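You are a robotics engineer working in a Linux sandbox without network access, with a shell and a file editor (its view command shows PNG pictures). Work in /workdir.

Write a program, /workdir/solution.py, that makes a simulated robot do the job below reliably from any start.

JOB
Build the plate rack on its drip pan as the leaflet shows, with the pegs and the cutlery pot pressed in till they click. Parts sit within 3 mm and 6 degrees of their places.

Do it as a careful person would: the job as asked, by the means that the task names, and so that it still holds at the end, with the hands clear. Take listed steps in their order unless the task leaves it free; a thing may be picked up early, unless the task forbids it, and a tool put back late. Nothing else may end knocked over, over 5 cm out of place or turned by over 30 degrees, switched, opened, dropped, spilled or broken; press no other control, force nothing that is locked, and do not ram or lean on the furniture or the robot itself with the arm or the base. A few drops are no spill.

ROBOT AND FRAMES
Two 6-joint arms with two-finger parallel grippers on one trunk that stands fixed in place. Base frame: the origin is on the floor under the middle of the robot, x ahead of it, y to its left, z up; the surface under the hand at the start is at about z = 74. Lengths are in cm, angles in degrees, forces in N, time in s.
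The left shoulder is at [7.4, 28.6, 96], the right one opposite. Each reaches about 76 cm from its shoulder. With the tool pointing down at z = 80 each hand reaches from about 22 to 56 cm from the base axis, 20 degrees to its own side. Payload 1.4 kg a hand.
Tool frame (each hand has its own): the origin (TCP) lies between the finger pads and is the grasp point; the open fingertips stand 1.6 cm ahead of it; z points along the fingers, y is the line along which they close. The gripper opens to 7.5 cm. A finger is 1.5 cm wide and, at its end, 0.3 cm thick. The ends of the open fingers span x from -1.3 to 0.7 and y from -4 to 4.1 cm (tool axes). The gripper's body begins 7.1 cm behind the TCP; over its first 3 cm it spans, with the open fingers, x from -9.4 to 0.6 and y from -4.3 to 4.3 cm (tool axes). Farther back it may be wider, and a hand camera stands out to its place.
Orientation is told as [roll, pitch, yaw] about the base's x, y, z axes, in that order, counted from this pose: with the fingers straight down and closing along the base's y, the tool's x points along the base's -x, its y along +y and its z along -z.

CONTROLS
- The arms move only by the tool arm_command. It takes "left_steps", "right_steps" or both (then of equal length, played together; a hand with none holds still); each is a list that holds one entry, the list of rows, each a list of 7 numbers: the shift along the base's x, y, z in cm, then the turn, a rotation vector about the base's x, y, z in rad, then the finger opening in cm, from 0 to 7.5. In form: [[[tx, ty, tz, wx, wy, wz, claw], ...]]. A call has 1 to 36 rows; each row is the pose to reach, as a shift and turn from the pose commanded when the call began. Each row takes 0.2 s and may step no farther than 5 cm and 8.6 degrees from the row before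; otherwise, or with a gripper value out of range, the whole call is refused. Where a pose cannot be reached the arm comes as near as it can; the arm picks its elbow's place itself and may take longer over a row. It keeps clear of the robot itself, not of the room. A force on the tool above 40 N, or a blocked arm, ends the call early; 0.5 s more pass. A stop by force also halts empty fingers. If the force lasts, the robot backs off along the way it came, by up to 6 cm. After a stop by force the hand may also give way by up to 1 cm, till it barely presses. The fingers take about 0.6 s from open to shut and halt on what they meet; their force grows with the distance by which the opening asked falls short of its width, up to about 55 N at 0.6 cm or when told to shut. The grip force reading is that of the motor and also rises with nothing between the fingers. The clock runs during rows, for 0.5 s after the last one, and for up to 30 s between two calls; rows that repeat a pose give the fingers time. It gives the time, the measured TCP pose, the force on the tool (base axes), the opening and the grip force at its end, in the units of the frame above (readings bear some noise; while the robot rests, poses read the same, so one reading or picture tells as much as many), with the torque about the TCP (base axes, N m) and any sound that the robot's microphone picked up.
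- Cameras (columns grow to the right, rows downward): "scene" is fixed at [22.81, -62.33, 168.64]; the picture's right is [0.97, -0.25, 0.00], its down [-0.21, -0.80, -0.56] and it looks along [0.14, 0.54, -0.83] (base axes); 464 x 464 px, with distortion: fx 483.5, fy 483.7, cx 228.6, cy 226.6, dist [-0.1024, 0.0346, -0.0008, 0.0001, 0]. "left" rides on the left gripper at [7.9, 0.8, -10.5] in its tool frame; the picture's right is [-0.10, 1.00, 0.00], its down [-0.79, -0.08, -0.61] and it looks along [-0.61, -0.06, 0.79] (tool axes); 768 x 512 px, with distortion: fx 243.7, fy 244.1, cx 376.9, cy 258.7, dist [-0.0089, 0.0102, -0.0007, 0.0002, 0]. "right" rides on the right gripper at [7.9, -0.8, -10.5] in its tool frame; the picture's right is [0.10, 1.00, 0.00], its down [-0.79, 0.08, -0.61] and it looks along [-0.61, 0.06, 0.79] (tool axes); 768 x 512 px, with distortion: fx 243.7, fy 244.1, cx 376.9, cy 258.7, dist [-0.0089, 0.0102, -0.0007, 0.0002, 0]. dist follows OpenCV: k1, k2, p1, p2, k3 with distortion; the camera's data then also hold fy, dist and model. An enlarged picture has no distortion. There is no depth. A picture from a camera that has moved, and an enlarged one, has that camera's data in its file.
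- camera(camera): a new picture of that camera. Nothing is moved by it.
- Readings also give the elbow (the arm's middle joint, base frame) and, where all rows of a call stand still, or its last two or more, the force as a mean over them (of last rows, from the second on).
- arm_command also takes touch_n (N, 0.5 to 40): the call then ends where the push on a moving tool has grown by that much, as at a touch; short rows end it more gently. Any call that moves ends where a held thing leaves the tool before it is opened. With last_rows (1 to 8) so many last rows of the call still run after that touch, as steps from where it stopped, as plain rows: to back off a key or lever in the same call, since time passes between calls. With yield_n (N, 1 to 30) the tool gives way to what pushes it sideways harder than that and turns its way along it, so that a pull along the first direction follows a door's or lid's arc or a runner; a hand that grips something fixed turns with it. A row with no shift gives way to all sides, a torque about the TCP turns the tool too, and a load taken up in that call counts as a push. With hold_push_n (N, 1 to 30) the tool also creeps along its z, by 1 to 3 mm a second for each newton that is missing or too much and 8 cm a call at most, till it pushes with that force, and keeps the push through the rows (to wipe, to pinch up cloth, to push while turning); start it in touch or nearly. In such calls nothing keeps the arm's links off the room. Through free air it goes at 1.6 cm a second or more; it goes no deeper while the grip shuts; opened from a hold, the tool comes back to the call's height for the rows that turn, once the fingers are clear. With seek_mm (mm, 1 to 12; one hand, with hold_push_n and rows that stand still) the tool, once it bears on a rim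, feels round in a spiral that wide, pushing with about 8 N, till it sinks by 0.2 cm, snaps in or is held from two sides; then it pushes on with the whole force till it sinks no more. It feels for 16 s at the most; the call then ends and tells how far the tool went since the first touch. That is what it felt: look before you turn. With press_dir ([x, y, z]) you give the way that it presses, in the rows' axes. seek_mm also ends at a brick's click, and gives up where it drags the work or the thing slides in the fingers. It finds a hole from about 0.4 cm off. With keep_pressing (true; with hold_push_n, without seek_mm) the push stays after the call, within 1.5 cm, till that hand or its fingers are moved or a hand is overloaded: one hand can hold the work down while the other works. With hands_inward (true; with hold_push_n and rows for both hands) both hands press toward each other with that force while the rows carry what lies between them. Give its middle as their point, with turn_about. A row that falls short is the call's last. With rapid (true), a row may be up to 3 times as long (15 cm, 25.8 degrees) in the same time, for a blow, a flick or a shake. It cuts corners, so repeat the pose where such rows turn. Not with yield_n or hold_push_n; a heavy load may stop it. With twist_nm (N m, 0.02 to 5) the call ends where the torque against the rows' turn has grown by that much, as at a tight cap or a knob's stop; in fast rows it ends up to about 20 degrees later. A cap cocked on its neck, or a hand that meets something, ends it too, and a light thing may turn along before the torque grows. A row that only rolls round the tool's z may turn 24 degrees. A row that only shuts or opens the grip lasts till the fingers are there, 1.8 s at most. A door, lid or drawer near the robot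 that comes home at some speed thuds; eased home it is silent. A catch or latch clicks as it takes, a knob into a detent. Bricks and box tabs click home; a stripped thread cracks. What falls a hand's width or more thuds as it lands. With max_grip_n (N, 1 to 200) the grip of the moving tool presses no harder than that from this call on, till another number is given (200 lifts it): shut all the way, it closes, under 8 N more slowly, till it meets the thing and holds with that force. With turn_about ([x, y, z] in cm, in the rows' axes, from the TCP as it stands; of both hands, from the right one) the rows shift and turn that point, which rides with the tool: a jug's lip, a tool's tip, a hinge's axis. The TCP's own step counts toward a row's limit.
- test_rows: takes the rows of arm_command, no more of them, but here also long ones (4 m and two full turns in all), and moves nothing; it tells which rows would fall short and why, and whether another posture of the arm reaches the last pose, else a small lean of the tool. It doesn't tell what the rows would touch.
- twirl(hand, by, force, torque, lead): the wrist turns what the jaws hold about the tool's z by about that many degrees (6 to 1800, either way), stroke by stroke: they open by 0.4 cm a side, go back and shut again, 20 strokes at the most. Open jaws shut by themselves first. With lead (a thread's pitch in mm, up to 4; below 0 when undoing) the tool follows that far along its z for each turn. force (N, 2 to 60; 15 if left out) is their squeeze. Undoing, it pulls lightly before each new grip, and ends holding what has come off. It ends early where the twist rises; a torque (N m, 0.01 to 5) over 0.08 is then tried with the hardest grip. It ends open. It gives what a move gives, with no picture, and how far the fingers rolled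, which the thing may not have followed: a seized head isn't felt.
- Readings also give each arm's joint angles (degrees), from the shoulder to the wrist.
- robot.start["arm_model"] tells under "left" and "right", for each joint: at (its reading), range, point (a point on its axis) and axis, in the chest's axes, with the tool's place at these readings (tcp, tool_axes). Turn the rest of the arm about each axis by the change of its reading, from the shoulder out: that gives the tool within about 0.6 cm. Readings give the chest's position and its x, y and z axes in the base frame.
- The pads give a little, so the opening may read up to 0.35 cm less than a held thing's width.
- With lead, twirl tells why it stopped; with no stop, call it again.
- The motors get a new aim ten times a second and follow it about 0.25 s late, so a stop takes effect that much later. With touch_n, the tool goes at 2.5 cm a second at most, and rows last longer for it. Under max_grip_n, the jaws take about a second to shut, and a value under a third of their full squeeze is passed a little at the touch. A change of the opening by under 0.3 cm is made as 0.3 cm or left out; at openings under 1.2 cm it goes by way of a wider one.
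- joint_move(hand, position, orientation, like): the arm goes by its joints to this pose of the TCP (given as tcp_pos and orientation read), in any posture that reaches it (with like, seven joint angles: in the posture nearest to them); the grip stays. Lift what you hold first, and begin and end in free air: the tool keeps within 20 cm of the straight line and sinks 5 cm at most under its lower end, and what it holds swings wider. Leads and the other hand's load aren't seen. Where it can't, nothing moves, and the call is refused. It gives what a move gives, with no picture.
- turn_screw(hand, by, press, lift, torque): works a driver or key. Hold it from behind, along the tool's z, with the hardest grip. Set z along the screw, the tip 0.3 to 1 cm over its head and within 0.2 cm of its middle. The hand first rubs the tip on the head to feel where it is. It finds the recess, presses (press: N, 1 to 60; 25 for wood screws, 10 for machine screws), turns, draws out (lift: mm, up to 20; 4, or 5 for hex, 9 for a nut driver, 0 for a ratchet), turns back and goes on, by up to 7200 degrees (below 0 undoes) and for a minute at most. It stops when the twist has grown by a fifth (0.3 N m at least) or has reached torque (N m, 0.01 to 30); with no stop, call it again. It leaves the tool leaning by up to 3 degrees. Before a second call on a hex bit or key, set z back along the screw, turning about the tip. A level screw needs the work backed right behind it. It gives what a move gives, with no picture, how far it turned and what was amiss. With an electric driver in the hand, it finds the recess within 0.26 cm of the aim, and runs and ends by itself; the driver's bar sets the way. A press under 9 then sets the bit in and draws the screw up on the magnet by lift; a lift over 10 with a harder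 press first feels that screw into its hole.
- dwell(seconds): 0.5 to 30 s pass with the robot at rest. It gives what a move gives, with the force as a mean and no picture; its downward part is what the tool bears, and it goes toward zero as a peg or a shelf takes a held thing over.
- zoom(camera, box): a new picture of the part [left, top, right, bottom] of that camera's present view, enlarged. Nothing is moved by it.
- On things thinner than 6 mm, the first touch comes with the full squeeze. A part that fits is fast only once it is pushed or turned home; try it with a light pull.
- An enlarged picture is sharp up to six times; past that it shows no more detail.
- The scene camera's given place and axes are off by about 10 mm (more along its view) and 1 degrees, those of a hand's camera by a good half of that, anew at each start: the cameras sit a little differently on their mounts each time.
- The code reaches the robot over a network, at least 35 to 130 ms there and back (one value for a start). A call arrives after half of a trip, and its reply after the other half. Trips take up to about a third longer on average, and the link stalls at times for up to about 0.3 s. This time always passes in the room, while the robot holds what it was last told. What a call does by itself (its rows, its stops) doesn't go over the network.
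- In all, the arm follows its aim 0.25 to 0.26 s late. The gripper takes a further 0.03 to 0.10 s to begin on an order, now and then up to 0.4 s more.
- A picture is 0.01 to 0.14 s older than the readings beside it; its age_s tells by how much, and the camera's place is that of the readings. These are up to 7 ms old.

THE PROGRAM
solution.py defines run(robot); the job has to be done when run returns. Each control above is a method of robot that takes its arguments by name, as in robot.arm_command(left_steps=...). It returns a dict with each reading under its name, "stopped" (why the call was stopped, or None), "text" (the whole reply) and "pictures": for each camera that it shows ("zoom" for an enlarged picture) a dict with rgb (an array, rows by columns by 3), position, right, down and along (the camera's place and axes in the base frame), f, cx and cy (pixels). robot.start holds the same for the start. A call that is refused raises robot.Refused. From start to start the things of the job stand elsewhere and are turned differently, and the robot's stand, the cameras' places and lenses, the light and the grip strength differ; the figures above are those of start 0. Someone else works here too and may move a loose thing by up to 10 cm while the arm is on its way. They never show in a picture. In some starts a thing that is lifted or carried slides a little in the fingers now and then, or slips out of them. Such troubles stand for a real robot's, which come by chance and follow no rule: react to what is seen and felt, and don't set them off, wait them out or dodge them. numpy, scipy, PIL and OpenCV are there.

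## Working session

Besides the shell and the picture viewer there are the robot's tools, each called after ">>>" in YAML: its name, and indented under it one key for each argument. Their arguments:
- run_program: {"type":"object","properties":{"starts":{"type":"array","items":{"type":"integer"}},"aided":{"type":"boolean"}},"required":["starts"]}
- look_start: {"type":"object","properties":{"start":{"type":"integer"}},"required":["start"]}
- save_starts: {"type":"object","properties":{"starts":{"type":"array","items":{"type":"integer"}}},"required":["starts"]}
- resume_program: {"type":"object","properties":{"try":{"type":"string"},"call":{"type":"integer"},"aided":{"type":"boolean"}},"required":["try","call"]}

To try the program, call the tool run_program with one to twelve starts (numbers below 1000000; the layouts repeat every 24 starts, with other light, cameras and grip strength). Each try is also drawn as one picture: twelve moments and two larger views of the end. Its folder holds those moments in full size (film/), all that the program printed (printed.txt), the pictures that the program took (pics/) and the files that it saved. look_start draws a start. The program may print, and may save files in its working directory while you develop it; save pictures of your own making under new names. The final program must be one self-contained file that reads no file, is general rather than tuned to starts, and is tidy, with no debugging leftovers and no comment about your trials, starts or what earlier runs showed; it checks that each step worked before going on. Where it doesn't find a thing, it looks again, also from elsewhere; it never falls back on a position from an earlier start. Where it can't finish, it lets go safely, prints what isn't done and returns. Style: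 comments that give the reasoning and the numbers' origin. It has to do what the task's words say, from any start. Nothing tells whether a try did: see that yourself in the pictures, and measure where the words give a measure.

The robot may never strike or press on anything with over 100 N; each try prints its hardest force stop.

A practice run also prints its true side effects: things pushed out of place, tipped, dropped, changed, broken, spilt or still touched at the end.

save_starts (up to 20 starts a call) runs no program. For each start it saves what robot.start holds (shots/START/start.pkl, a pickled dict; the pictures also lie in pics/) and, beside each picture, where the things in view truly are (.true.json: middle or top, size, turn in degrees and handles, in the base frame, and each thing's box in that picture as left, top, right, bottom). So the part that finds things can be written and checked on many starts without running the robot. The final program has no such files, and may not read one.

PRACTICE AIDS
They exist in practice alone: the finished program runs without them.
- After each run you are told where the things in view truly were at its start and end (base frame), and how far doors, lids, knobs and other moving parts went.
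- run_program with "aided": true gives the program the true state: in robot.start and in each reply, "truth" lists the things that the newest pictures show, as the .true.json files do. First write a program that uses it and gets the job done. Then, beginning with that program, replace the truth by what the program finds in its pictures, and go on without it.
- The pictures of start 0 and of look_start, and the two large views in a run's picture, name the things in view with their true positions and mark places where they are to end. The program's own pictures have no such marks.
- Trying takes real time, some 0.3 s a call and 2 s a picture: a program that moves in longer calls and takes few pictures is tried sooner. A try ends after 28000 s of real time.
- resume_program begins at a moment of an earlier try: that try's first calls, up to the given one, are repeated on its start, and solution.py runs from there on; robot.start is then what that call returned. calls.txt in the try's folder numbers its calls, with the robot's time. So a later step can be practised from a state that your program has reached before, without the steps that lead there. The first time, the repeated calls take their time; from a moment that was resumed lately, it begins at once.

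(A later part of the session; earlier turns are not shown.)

```bash
cd /workdir && sed -n 1895,2160p solution.py
```

```text
# ---------------------------------------------------------------------------------------------
# Building the rack
# ---------------------------------------------------------------------------------------------

HOVER = 0.45                                  # cm over the mouth at which a part is lined up
CAUGHT = 0.6                                  # cm over its seat from which a pressed part may lift its rail
# Offsets (cm, along and across the view) for further tries at a hole; its chamfer catches 1.5 mm.
TRIES = [(0, 0), (0, 0), (0, 0.16), (0, -0.16), (0.16, 0), (-0.16, 0), (0, 0),
         (0.2, 0.2), (-0.2, -0.2), (0.2, -0.2), (-0.2, 0.2)]
ATTEMPTS = 7                                  # at one place, counting those that a moved or slipped part spoils
SEARCHES = 4                                  # of the whole table, for a thing that the job can't go on without
FLUSH = 0.15                                  # cm over its seat; a peg stands 0.35 to 0.5 high till it clicks
PEG_GIVES = 22                                # N of those asked for; a peg clicks at 13 to 22
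TOLERANCE = 0.3                               # cm, from the task
SEATED = 0.33                                 # cm that a seated bar may seem too high; on a lug it is 0.55


class Place:
    """Where a part belongs, as a pose in the pan's frame, and the places that it rests on. It meets
    the mouth of its pocket or hole at `mouth` cm over its seat, with the given points of its own."""

    def __init__(self, name, kind, local, bases=()):
        self.name, self.kind, self.local, self.bases, self.thing = name, kind, local, bases, None
        self.pressed = len(bases) == 1
        self.mouth, self.points = [(LUG_HEIGHT, [(-8, 0, 0), (8, 0, 0)]), (TENON, [(0, 0, -TENON)]),
                                   (PIN_HEIGHT, [(-PIN_HOLE_X, 0, 0), (PIN_HOLE_X, 0, 0)])][len(bases)]


def leaflet_places(pan, stand):
    """The leaflet's steps 2 to 8 in order. In a row the far pegs go first, so none is reached over."""
    feet = [Place(f"{side} foot", "foot", pose((x, 0, PAN_FLOOR), yawed(90)))
            for side, x in (("left", -PIN_HOLE_X), ("right", PIN_HOLE_X))]
    rails = [Place(f"{row} rail", kind, pose((0, y, PAN_FLOOR + FOOT[2])), feet)
             for row, kind, y in zip(("back", "middle", "front"), ("plain rail", "plain rail", "green rail"), PIN_X[::-1])]
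    pressed = []
    for rail, kind, holes in zip(rails + rails[2:], ("long peg", "long peg", "short peg", "pot"),
                                 (PEG_HOLE_X, PEG_HOLE_X, PEG_HOLE_X[:3], PEG_HOLE_X[3:])):
        row = [Place(f"{kind} in hole {PEG_HOLE_X.index(x) + 1} of the {rail.name}", kind,
                     rail.local @ pose((x, 0, RAIL[2])), [rail]) for x in holes]
        pressed += sorted(row, key=lambda place: -norm((pan @ place.local)[:3, 3] - stand))
    return feet + rails + pressed


class Job(Bench):
    def __init__(self, robot):
        super().__init__(robot)
        self.slots, self.places, self.doubtful = list(STAND_SLOTS), [], []
        self.trouble = None                      # the last failure, until it has been cleared up
        self.witness, self.caught = None, False  # for the part being fitted: the arm that watches, and whether it is well in
        self.pot.collar = pose((*RING_AT, RING_TOP))

    # -- Where things are and where they go

    def lost(self):
        return [thing for thing in self.kit if thing not in self.world.things and thing not in self.pan.riders]

    def unfilled(self):
        return [place for place in self.places if not place.thing]

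    def lose(self, thing):
        """A part that has gone from the rack has to be fitted anew. One that bears others is only hidden by them."""
        for place in [place for place in self.places if place.thing is thing]:
            if any(other.thing for other in self.places if place in other.bases):
                return
            self.pan.riders.remove(thing)
            place.thing = None
        super().lose(thing)

    def stock(self, kind):
        """The parts of a kind that are to be had, as things or as slots of the stand, with their poses.
        They come in lots by urgency: one that lies loose on the pan is in the way, so it should be the next."""
        loose = [(thing, thing.pose) for thing in self.world.things if thing.kind == kind and thing not in self.pan.riders]
        on_pan = [(thing, frame) for thing, frame in loose if (abs((inv(self.pan.frame) @ frame)[:2, 3]) < PAN_HALF).all()]
        standing = [(slot, self.stand.frame @ pose((*slot[1], COLLAR_TOP))) for slot in self.slots if slot[0] == kind]
        return [lot for lot in (on_pan, loose, standing) if lot]

    def take_stock(self):
        """Find the kit while the arms' errors are still unknown. An edge that is mistaken at the outset can hold the filter
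        off the truth, so each fixture in turn is tried as the first, and what agrees best with the views is kept."""
        views, blank, outcomes = self.survey(), self.world.state(), []
        for fixtures in itertools.permutations(self.kit[:2]):
            for thing in fixtures:
                self.seek(thing, views)
            review(self.world, views)
            for thing in self.kit[2:]:
                self.seek(thing, views)
            outcomes.append((agreement(self.world, views), self.world.state()))
            self.world.revert(blank)
        self.world.revert(max(outcomes, key=lambda outcome: outcome[0])[1])

    def gather(self, kind=None):
        """Search the table for the things whose places are unknown. What stays hidden is sought
        again, from elsewhere, if it is a fixture or if no other part of this kind is left."""
        for _ in range(SEARCHES):
            needed = [self.pan, self.stand] + [thing for thing in self.lost() if thing.kind == kind and not self.stock(kind)]
            if any(thing.searches < (SEARCHES if thing in needed else 1) for thing in self.lost()):
                views = self.survey()
                for thing in self.lost():
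                    self.seek(thing, views)
        for fixture in set(self.lost()) & {self.pan, self.stand}:
            raise Failed(f"the {fixture.kind} cannot be found")

    def seek(self, thing, views):
        before, thing.searches = thing.frame, thing.searches + 1
        if thing in self.lost() and not self.still_in_collar(thing, views):
            if find(self.world, thing, views, self.solids(self.world.things)) and thing is self.pan:
                self.orient_pan(before)

    def still_in_collar(self, thing, views):
        if thing.collar is None or self.stand in self.lost():
            return False
        before = self.world.state()
        self.world.spawn(thing, self.stand, thing.collar, spread(0.04, 1))
        fits = [(self.world.see(thing, view, firm=True), thing.last_fit) for view in replay(views)]
        support = [fit.support * seen for seen, fit in fits if fit]
        if len(support) < 3 or np.median(support) < CONVINCING:
            self.world.revert(before)
        return thing in self.world.things

    def orient_pan(self, before):
        """The pan looks the same both ways round. The green rail goes on the side of the arm that
        fetches the short pegs, or stays where it is, and what was built rides along."""
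        ways = [self.pan.frame, self.pan.frame @ pose(rotation=yawed(180))]
        holes = [(x, PIN_X[0], 0) for x in PEG_HOLE_X[:3]]
        self.pan.frame = min(ways, key=lambda way: -way[:3, 0] @ before[:3, 0] if self.pan.riders
                             else norm(apply(way, holes) - self.arms[1].linkage.base).max())
        for rider in self.pan.riders:
            self.world.spawn(rider, self.pan, inv(before) @ rider.frame, spread((0.12, 0.12, 0.02), 0.4))

    def stays_on_board(self, frame, roll):
        """Whether a pot that lies at this pose can roll so many cm either way and keep its weight over the board."""
        local = inv(self.stand.frame) @ frame
        weights = apply(local, POT_HEIGHT / 3 * UP) + np.outer((-roll, roll), np.cross(local[:3, 2], UP))
        return (abs(weights[:, :2]) < BOARD[:2] / 2 - 0.5).all()

    def secure_pot(self):
        """A pot that lies on the board rolls by about 1 cm while the pegs are drawn. From the edge
        it would drop off and run on, perhaps off the table, so it is first laid farther in."""
        pot, how = self.pot, HANDLING["pot"]
        self.gather()
        if pot.holder:
            return self.set_down(pot)
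        if pot in self.lost() or pot.frame[2, 3] < ON_SOMETHING + POT_RADIUS or self.stays_on_board(pot.frame, 2.5):
            return
        room, axis = self.room(without=pot), np.linspace(POT_RADIUS - TENON, POT_HEIGHT - 1, 5)[:, None] * UP
        spots = [pose((x, y, 0)) @ pot.frame for x, y in shifts(12, 1)]
        spots = [spot for spot in spots if self.stays_on_board(spot, 4)
                 and room.distance(apply(spot, axis) + UP).min() > POT_RADIUS + 0.7]
        for spot, arm in itertools.product(spots[:30], self.arms[::-1]):
            costs, spins = stances(arm, room, "pot", pot.frame, how.grasps)
            costs += stances(arm, room, "pot", spot, how.grasps)[0] + how.carrying
            if costs.min() < 2 * HAND_OVER:
                self.pick(arm, pot, (spins @ how.grasps)[costs.argmin()])
                pot.origin = spot
                self.set_down(pot)
                return self.confirm(arm, WIDE, pot)

    def goal(self, place, height=0.0):
        """The pose for a part at this height over its seat, going by the parts that it rests on."""
        asked = [base.thing.frame @ inv(base.local) @ place.local for base in place.bases] or [self.pan.frame @ place.local]
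        frame = asked[0]
        if len(asked) == 2:
            left, right = (apply(frame, point) for frame, point in zip(asked, place.points))
            frame = pose((left + right) / 2, yawed(yaw_of(right - left)))
        return raised(aligned(frame, 2, UP), height)

    def offsets(self, place, thing):
        return apply(thing.pose, place.points) - apply(self.goal(place), place.points)

    def height(self, place, thing):
        return self.offsets(place, thing)[:, 2].max()

    def inside(self, place, thing):
        """Whether a pressed part is past the mouth. There it may bind, so it is pressed on and never drawn back."""
        return place.pressed and (self.caught or self.height(place, thing) < place.mouth - 0.25)

    # -- Getting a part into a hand that can fit it

    def finishing(self, place, without=None):
        """For each arm, the cost of fitting a part with each grasp."""
        how, room = HANDLING[place.kind], self.room(without=without)
        return {arm: stances(arm, room, place.kind, self.goal(place), how.grasps, pressed=place.pressed)[0] + how.fitting
                for arm in self.arms}

    def best_of(self, place, lot, aside):
        """The arm, the part and the grasp that serve this place best, or None."""
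        how, options = HANDLING[place.kind], []
        finish = self.finishing(place, lot[0][0] if len(lot) == 1 else None)
        for arm, (source, frame) in itertools.product(self.arms, lot):
            costs, spins = stances(arm, self.room(), place.kind, frame, how.grasps, 0.5 if aside else 1, aside=aside)
            options += [(costs[k] + how.carrying[k], finish[arm][k], arm, source, spins[k] @ how.grasps[k])
                        for k in np.flatnonzero(np.isfinite(costs))]
        # Plans with a hand-over take long to work out, so only the easiest grasps are followed up.
        options.sort(key=lambda option: option[0])
        best = min(options, key=lambda option: sum(option[:2]), default=(np.inf, np.inf))
        rounds = (options[:8], False, 2 * HAND_OVER), (options[8:30], False, np.inf), (options[:8], True, np.inf)
        for batch, again, beyond in rounds:
            for cost, _, arm, source, grasp in batch:
                if sum(best[:2]) >= beyond:
                    rest = self.onward(arm, place.kind, grasp, finish, again)[0]
                    best = min(best, (cost, rest, arm, source, grasp), key=lambda option: sum(option[:2]))
        return best[2:] if np.isfinite(best[1]) else None

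    def choose(self, place):
        for lot, aside in itertools.product(self.stock(place.kind), (0, 0.65, -0.65)):
            best = self.best_of(place, lot, aside)
            if best:
                arm, source, grasp = best
                return arm, source if isinstance(source, Thing) else self.single_out(source), grasp @ pose((0, aside, 0))
        loose = [thing for thing in self.world.things if thing.kind == place.kind and thing not in self.pan.riders]
        raise Missing(loose, f"no hand can bring a {place.kind} to its place")

    def single_out(self, slot):
        """A peg that is about to be taken becomes a thing of its own."""
        self.slots.remove(slot)
        self.stand.shape = stand_shape(self.slots)
        peg = Thing(slot[0])
        peg.collar = pose((*slot[1], COLLAR_TOP))
        self.kit.append(peg)
        return self.world.spawn(peg, self.stand, peg.collar, spread(0.04, 1))

    def fetch(self, place):
        """A part for this place, held so that it can be fitted, and its frame turned to suit."""
        thing = next((thing for thing in self.world.things if thing.holder), None)
        if thing and thing.kind != place.kind:
            self.set_down(thing)
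        if not thing or not thing.holder:
            arm, thing, grasp = self.choose(place)
            self.pick(arm, thing, grasp)
        how = HANDLING[place.kind]
        for _ in range(3):
            grasp = inv(thing.frame)
            (cost,), (spin,) = stances(thing.holder, self.room(), place.kind, self.goal(place), grasp[None], 0.5, place.pressed)
            cost, passed = cost if how.fits(grasp) else np.inf, np.inf
            if cost > 2 * HAND_OVER:
                passed, meeting, theirs = self.onward(thing.holder, place.kind, grasp, self.finishing(place), np.isinf(cost))
            if cost < passed:
                thing.frame = thing.frame @ inv(spin)
                return thing
            if np.isinf(passed):
                break
            self.pass_over(thing, meeting, theirs)
        self.set_down(thing)
        raise Failed(f"the {place.kind} could not be brought to its place as it was held")

    # -- Fitting it

    def post_witness(self, place, thing):
        """The holder's camera can't tell how far off a pressed part is or how it leans toward it, so the other
        hand's camera watches from the side: from as low and as square to the first as gives a clear view."""
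        arm, other, seat = thing.holder, self.other(thing.holder), self.goal(place)
        target, tools = seat[:3, 3] + 3 * UP, []
        for aside, lean, distance in itertools.product(range(-42, 43, 7), (12, 22, 32, 42, 50), (24, 29, 35)):
            tool = tool_pose((0, 0, 0), yaw_of(target - other.linkage.base) + aside, lean)
            tools.append(pose(target - apply(tool @ other.mount, distance * unit(np.array(AFAR_RAY)))) @ tool)
        tools, work = np.array(tools), seat @ inv(thing.frame)
        aim = arm.linkage.chain(pushing_aims(arm, work, FORCES[-2], seat[:3, 3]))[0]
        room = self.room(*[arm_solid(arm, tool, arm.width) for tool in (arm.tool, work, aim, backed(work, BACK))])
        cost = strain(other, tools) / 4 + 2 * tightness(room.clearance(other, tools, hand_balls(FULL_OPEN)) - 2)
        points = apply(seat, [(x, y, z) for x, y in ((0.7, 0), (-0.7, 0), (0, 0.7), (0, -0.7)) for z in (0.1, 0.6, 1.5, 3, 5)])
        solids = self.world.solids((thing, arm, other)) + [(arm.shape, inv(work))]
        for k in np.flatnonzero(np.isfinite(cost)):
            eye = (tools[k] @ other.mount)[:3, 3]
            shown = 1 - np.any([solid.hides(apply(back, points), apply(back, eye)) for solid, back in solids], 0).mean()
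            square = abs(np.cross(unit(target - eye), unit((target - arm.eye[:3, 3]) * [1, 1, 0]))[2])
```

```bash
cd /workdir && sed -n 2160,2413p solution.py
```

```text
            square = abs(np.cross(unit(target - eye), unit((target - arm.eye[:3, 3]) * [1, 1, 0]))[2])
            cost[k] += norm(target - eye) / 60 - 3 * shown ** 2 * square
        other.opening = FULL_OPEN
        return other if any(self.reaches(other, tools[k]) for k in np.argsort(cost)[:5] if np.isfinite(cost[k])) else None

    def look_at(self, place, thing):
        """Look at the part together with what it goes on. Once it is well in its hole, neither can have strayed."""
        if self.caught:
            self.look(thing.holder, framing(thing))
        else:
            self.confirm(thing.holder, framing(thing), thing, self.pan, *[base.thing for base in place.bases if place.pressed])
        if self.witness:
            self.look(self.witness, AFAR, [] if self.caught else [thing])
        self.caught = self.caught or place.pressed and self.height(place, thing) < CAUGHT

    def line_up(self, place, thing, aside):
        """Bring the part over the mouth, by sight. Each step lands 0.6 mm off by chance, so the demand eases."""
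        for within in (0.07, 0.1, 0.1, 0.12, 0.15, 0.2):
            self.look_at(place, thing)
            over = pose(aside) @ self.goal(place, place.mouth + HOVER)
            miss = norm((apply(thing.pose, place.points) - apply(over, place.points)) * [1, 1, 0.25]).max()
            if miss < within or self.inside(place, thing):
                return
            thing.holder.steer(over @ inv(thing.frame))

    def lower(self, place, thing, aside):
        """Tells whether the part went in: a loose one to its seat, a pressed one past the mouth."""
        self.descend(thing, pose(aside) @ self.goal(place, place.mouth - 0.5), place.mouth + 0.5)
        self.look_at(place, thing)
        if place.pressed:
            return thing.holder.clicks > 0 or self.height(place, thing) < place.mouth - 0.1
        return abs(self.offsets(place, thing)[:, 2]).max() < SEATED

    def press(self, place, thing, aside):
        """Push harder and harder, keeping the part upright over its hole, and tell whether it clicked.
        On the rim a hard push would twist it out of the fingers, so that waits till the tenon is in."""
        arm, flush = thing.holder, False

        def push(force, height):
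            arm.push(pose(aside) @ self.goal(place, height) @ inv(thing.frame), force, thing.pose[:3, 3])

        try:
            for force in FORCES:
                if arm.clicks or flush or not self.caught and self.height(place, thing) > place.mouth - min(0.35, force / 70):
                    break
                push(force, self.height(place, thing))
                arm.unsettle(0.7, 2)
                if not arm.clicks:
                    self.world.loosen([thing], between_pads(thing, spread((0.05, 0.02, 0.05), (0.2, 1.5, 0.2))))
                    self.look_at(place, thing)
                    # A peg that creeps home between two calls clicks unheard.
                    flush = "peg" in place.kind and force > PEG_GIVES and self.height(place, thing) < FLUSH
        except Failed as trouble:
            print(f"{place.name}: {trouble}")
        push(0, 0 if arm.clicks or flush else self.height(place, thing))
        return arm.clicks > 0 or flush

    def back_off(self, place, thing):
        """The part stood on the rim. That tells how far from the camera it is, which pictures tell poorly."""
        arm, offsets = thing.holder, self.offsets(place, thing)
        point, short = apply(thing.pose, place.points)[offsets[:, 2].argmax()], place.mouth - offsets[:, 2].max()
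        self.world.loosen([thing], between_pads(thing, SLIDE / 16))
        if abs(short) < 0.6 and not self.witness:
            self.world.assume(thing, place.bases[0].thing if place.pressed else self.pan, point, [short], 0.08 ** 2, axes=[2])
        self.jostle()
        arm.steer(raised(arm.tool, place.mouth + HOVER - self.offsets(place, thing)[:, 2].min()))

    def jostle(self):
        """A touch may have moved the pan, the rack in its pockets, and each part within its play."""
        self.world.loosen([self.pan, *self.pan.riders], spread((0.04, 0.04, 0), (0, 0, 0.15)))
        if self.pan.riders:
            self.world.loosen(self.pan.riders, spread((0.06, 0.06, 0), (0, 0, 0.15)))
        for rider in self.pan.riders:
            self.world.loosen([rider], spread((0.025, 0.025, 0.01), 0.08))

    def fit(self, place, thing):
        arm, held = thing.holder, inv(thing.frame)
        inward = unit((arm.linkage.base - self.goal(place)[:3, 3]) * [1, 1, 0])
        above = [pose(back * inward) @ self.goal(place, up) @ held for up, back in ((7, 0), (7, 3), (6, 6), (4.5, 2))]
        start = self.first_free(arm, above, 1.5)
        arm.tried.append(self.goal(place) @ held)
        self.travel(arm, self.goal(place, LIFT) @ held if start is None else start)
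        self.confirm(arm, WIDE, thing, self.pan)
        if len(self.pan.riders) > 2:
            self.rule_out_lookalikes(self.pan)
        self.witness = self.post_witness(place, thing) if place.pressed else None
        if self.witness:
            self.look(self.witness, AFAR, [thing])
        self.travel(arm, self.goal(place, place.mouth + HOVER + 0.1) @ inv(thing.frame), 1.5)
        arm.clicks, self.caught = 0, False
        for along, across in TRIES:
            aside = yawed(yaw_of(thing.pose[:3, 3] - arm.eye[:3, 3])) @ [along, across, 0]
            if self.inside(place, thing):  # it stays in its hole and is rocked a little
                done = self.press(place, thing, aside)
            else:
                self.line_up(place, thing, aside)
                done = self.lower(place, thing, aside) and (not place.pressed or self.press(place, thing, np.zeros(3)))
            if done:
                break
            if not self.inside(place, thing):
                self.back_off(place, thing)
            if thing.kind in BARS and angle_between((held @ thing.frame)[:3, 0], (1, 0, 0)) > 8:
                raise Failed(f"the {thing.kind} has turned in the fingers")
        else:
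            if not self.caught:
                raise Failed(f"the {place.name} does not go in")
            self.doubtful.append(place)
        try:
            self.let_go(thing)
        finally:
            self.jostle()
            if place.pressed:
                self.fasten(place, thing)
        if not place.pressed:
            self.accept(place, thing, arm)

    def lies_within(self, place, thing, limit):
        miss = self.offsets(place, thing)
        return abs(miss[:, 2]).max() < limit and norm(miss).max() < limit + 0.15

    def overlook(self, arm, *watched):
        """Look at the rack from above, on this arm's side. Returns what showed."""
        toward = (self.pan.frame[:3, 3] - arm.linkage.base) * [1, 1, 0]
        self.park(self.other(arm))
        tool = self.first_free(arm, [tool_pose(self.pan.frame[:3, 3] - back * unit(toward) + up * UP, yaw_of(toward), lean)
                                     for up in (17, 24) for back, lean in ((5, 12), (10, 25), (0, 0), (15, 35))], 2.5)
        return self.look(arm, WIDE, watched) if tool is not None and self.reaches(arm, tool) else []

    def accept(self, place, thing, arm):
        """A loose part that is seen to lie in its place rides with the pan from now on."""
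        self.confirm(arm, WIDE, thing)
        self.rule_out_lookalikes(thing)
        for looker in (self.other(arm), arm):
            if not self.lies_within(place, thing, 0.22):  # one picture tells heights poorly
                self.world.loosen([thing], spread(0.15, 0.3))
                self.overlook(looker, thing)
        if not self.lies_within(place, thing, SEATED):
            raise Failed(f"the {place.name} is not seated")
        play = in_axes(thing.frame) @ spread((0.12, 0.1, 0.04), (0.3, 0.15, 0.6)) @ in_axes(thing.frame).T
        self.world.assume(thing, self.pan, thing.frame[:3, 3], gap(self.goal(place), thing.frame), play)
        self.pan.riders.append(thing)
        place.thing = thing

    def fasten(self, place, thing):
        """A part that has clicked in is one piece with its rail. It may lean a few degrees, so only its foot is looked for."""
        rail = place.bases[0]
        self.world.forget(thing)
        self.kit.remove(thing)
        rail.thing.shape = rail.thing.shape.bearing(thing.shape, *(inv(rail.local) @ place.local)[:3, 3], RAIL[2] + 2)
        place.thing = thing

    # -- The whole

    def recover(self, trouble, put_back):
        """Get the hands clear, and give up on the places of the parts that have gone missing or left a hand.
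        The pan and the rack have more likely shown badly than moved, so a survey has to tell."""
        lost, rack = {thing for thing in getattr(trouble, "things", ()) if not thing.holder}, [self.pan, *self.pan.riders]
        for arm in self.arms:
            load = self.held(arm)
            if load and HANDLING[load.kind].fills(arm.width):
                self.world.loosen([load], between_pads(load, 4 * SLIDE))
            elif load:
                lost.add(load)
        for thing in lost.difference(rack).intersection(self.world.things):
            self.lose(thing)
        for arm in sorted(self.arms, key=lambda arm: self.held(arm) is not None):
            arm.load = np.zeros(6)
            if not self.held(arm) and arm.opening < 1:
                arm.grip(min(FULL_OPEN, arm.width + 2))
            room, balls = self.surroundings(arm)
            if room.clearance(arm, arm.tool[None], balls)[0] < 2 or arm.tool[2, 3] < TABLE_Z + 18:
                arm.line(raised(arm.tool, LIFT) if self.held(arm) else backed(arm.tool, BACK))
        for load in filter(None, map(self.held, self.arms)):
            if put_back or load.kind in BARS:
                self.set_down(load)
        if lost.intersection(rack, self.world.things):
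            self.world.loosen(rack, NUDGE)
            self.survey()

    def insist(self, name, action, times):
        """Try an action up to so many times, clearing up after each failure. Tells whether it worked.
        A part that keeps failing is put back, to be looked at and taken anew. A bar is put back
        at once: its ends hardly show while it is held, so it may have slid by a hole unnoticed."""
        for count in range(times):
            try:
                if self.trouble:
                    self.recover(self.trouble, put_back=count % 3 == 0)
                    self.trouble = None
                action()
                return True
            except (Failed, self.arms[0].robot.Refused, ValueError) as error:  # the last from a fit that degenerates
                self.trouble = error
                print(f"{name}: {error}")
        return False

    def plan(self):
        self.take_stock()
        self.gather()
        self.places = leaflet_places(self.pan.frame, self.arms[1].linkage.base)

    def fill(self, last):
        """Fill the places up to this one; a search may show that an earlier one is empty again."""
        while not last.thing:
            self.gather(self.unfilled()[0].kind)
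            place = self.unfilled()[0]
            self.fit(place, self.fetch(place))
        for arm in self.arms:
            arm.tried = []

    def build(self):
        """The whole job up to the last part; tells whether all of them are in."""
        if not self.insist("looking round", self.plan, 3):
            return False
        self.insist("securing the pot", self.secure_pot, 3)
        return all(self.insist(place.name, lambda: self.fill(place), ATTEMPTS) for place in self.places)

    def clear_off(self):
        """Set down what is still held and take the hands away."""
        for load in filter(None, map(self.held, self.arms)):
            self.set_down(load)
        for arm in self.arms:
            self.park(arm)

    def inspect(self):
        """From both sides: does each part show in its place, with the hands off?"""
        shown = set()
        for arm in self.arms:
            self.jostle()
            if self.overlook(arm, self.pan):
                shown.update(filter(self.sits, self.places))
            self.park(arm)
        self.doubtful = [place for place in self.places if place not in shown or place in self.doubtful]

    def sits(self, place):
        """Whether the last picture shows the part's outline within the tolerance of its place."""
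        if place.pressed:
            part, frame, play = Thing(place.kind, self.goal(place)), self.goal(place), spread(0.05, 2)
        else:
            part, frame, play = place.thing, self.pan.frame @ place.local, spread(0.08, 0.3)
        fit = self.view.fit(self.world.outline(self.view, part), frame, play)
        return fit is not None and fit.support > ENOUGH and norm(fit.step[:3]) < TOLERANCE


def run(robot):
    job = Job(robot)
    built = job.build()
    if not job.insist("clearing off", job.clear_off, 3):
        print("Not done: the hands could not be taken clear.")
    if not built:
        print("Not done:", ", ".join(place.name for place in job.unfilled()) or "the whole rack")
    elif not job.insist("the last look", job.inspect, 2) or job.doubtful:
        print("Fitted, but not seen to be home:", ", ".join(place.name for place in job.doubtful) or "the rack")
    else:
        print("The rack is built.")
```

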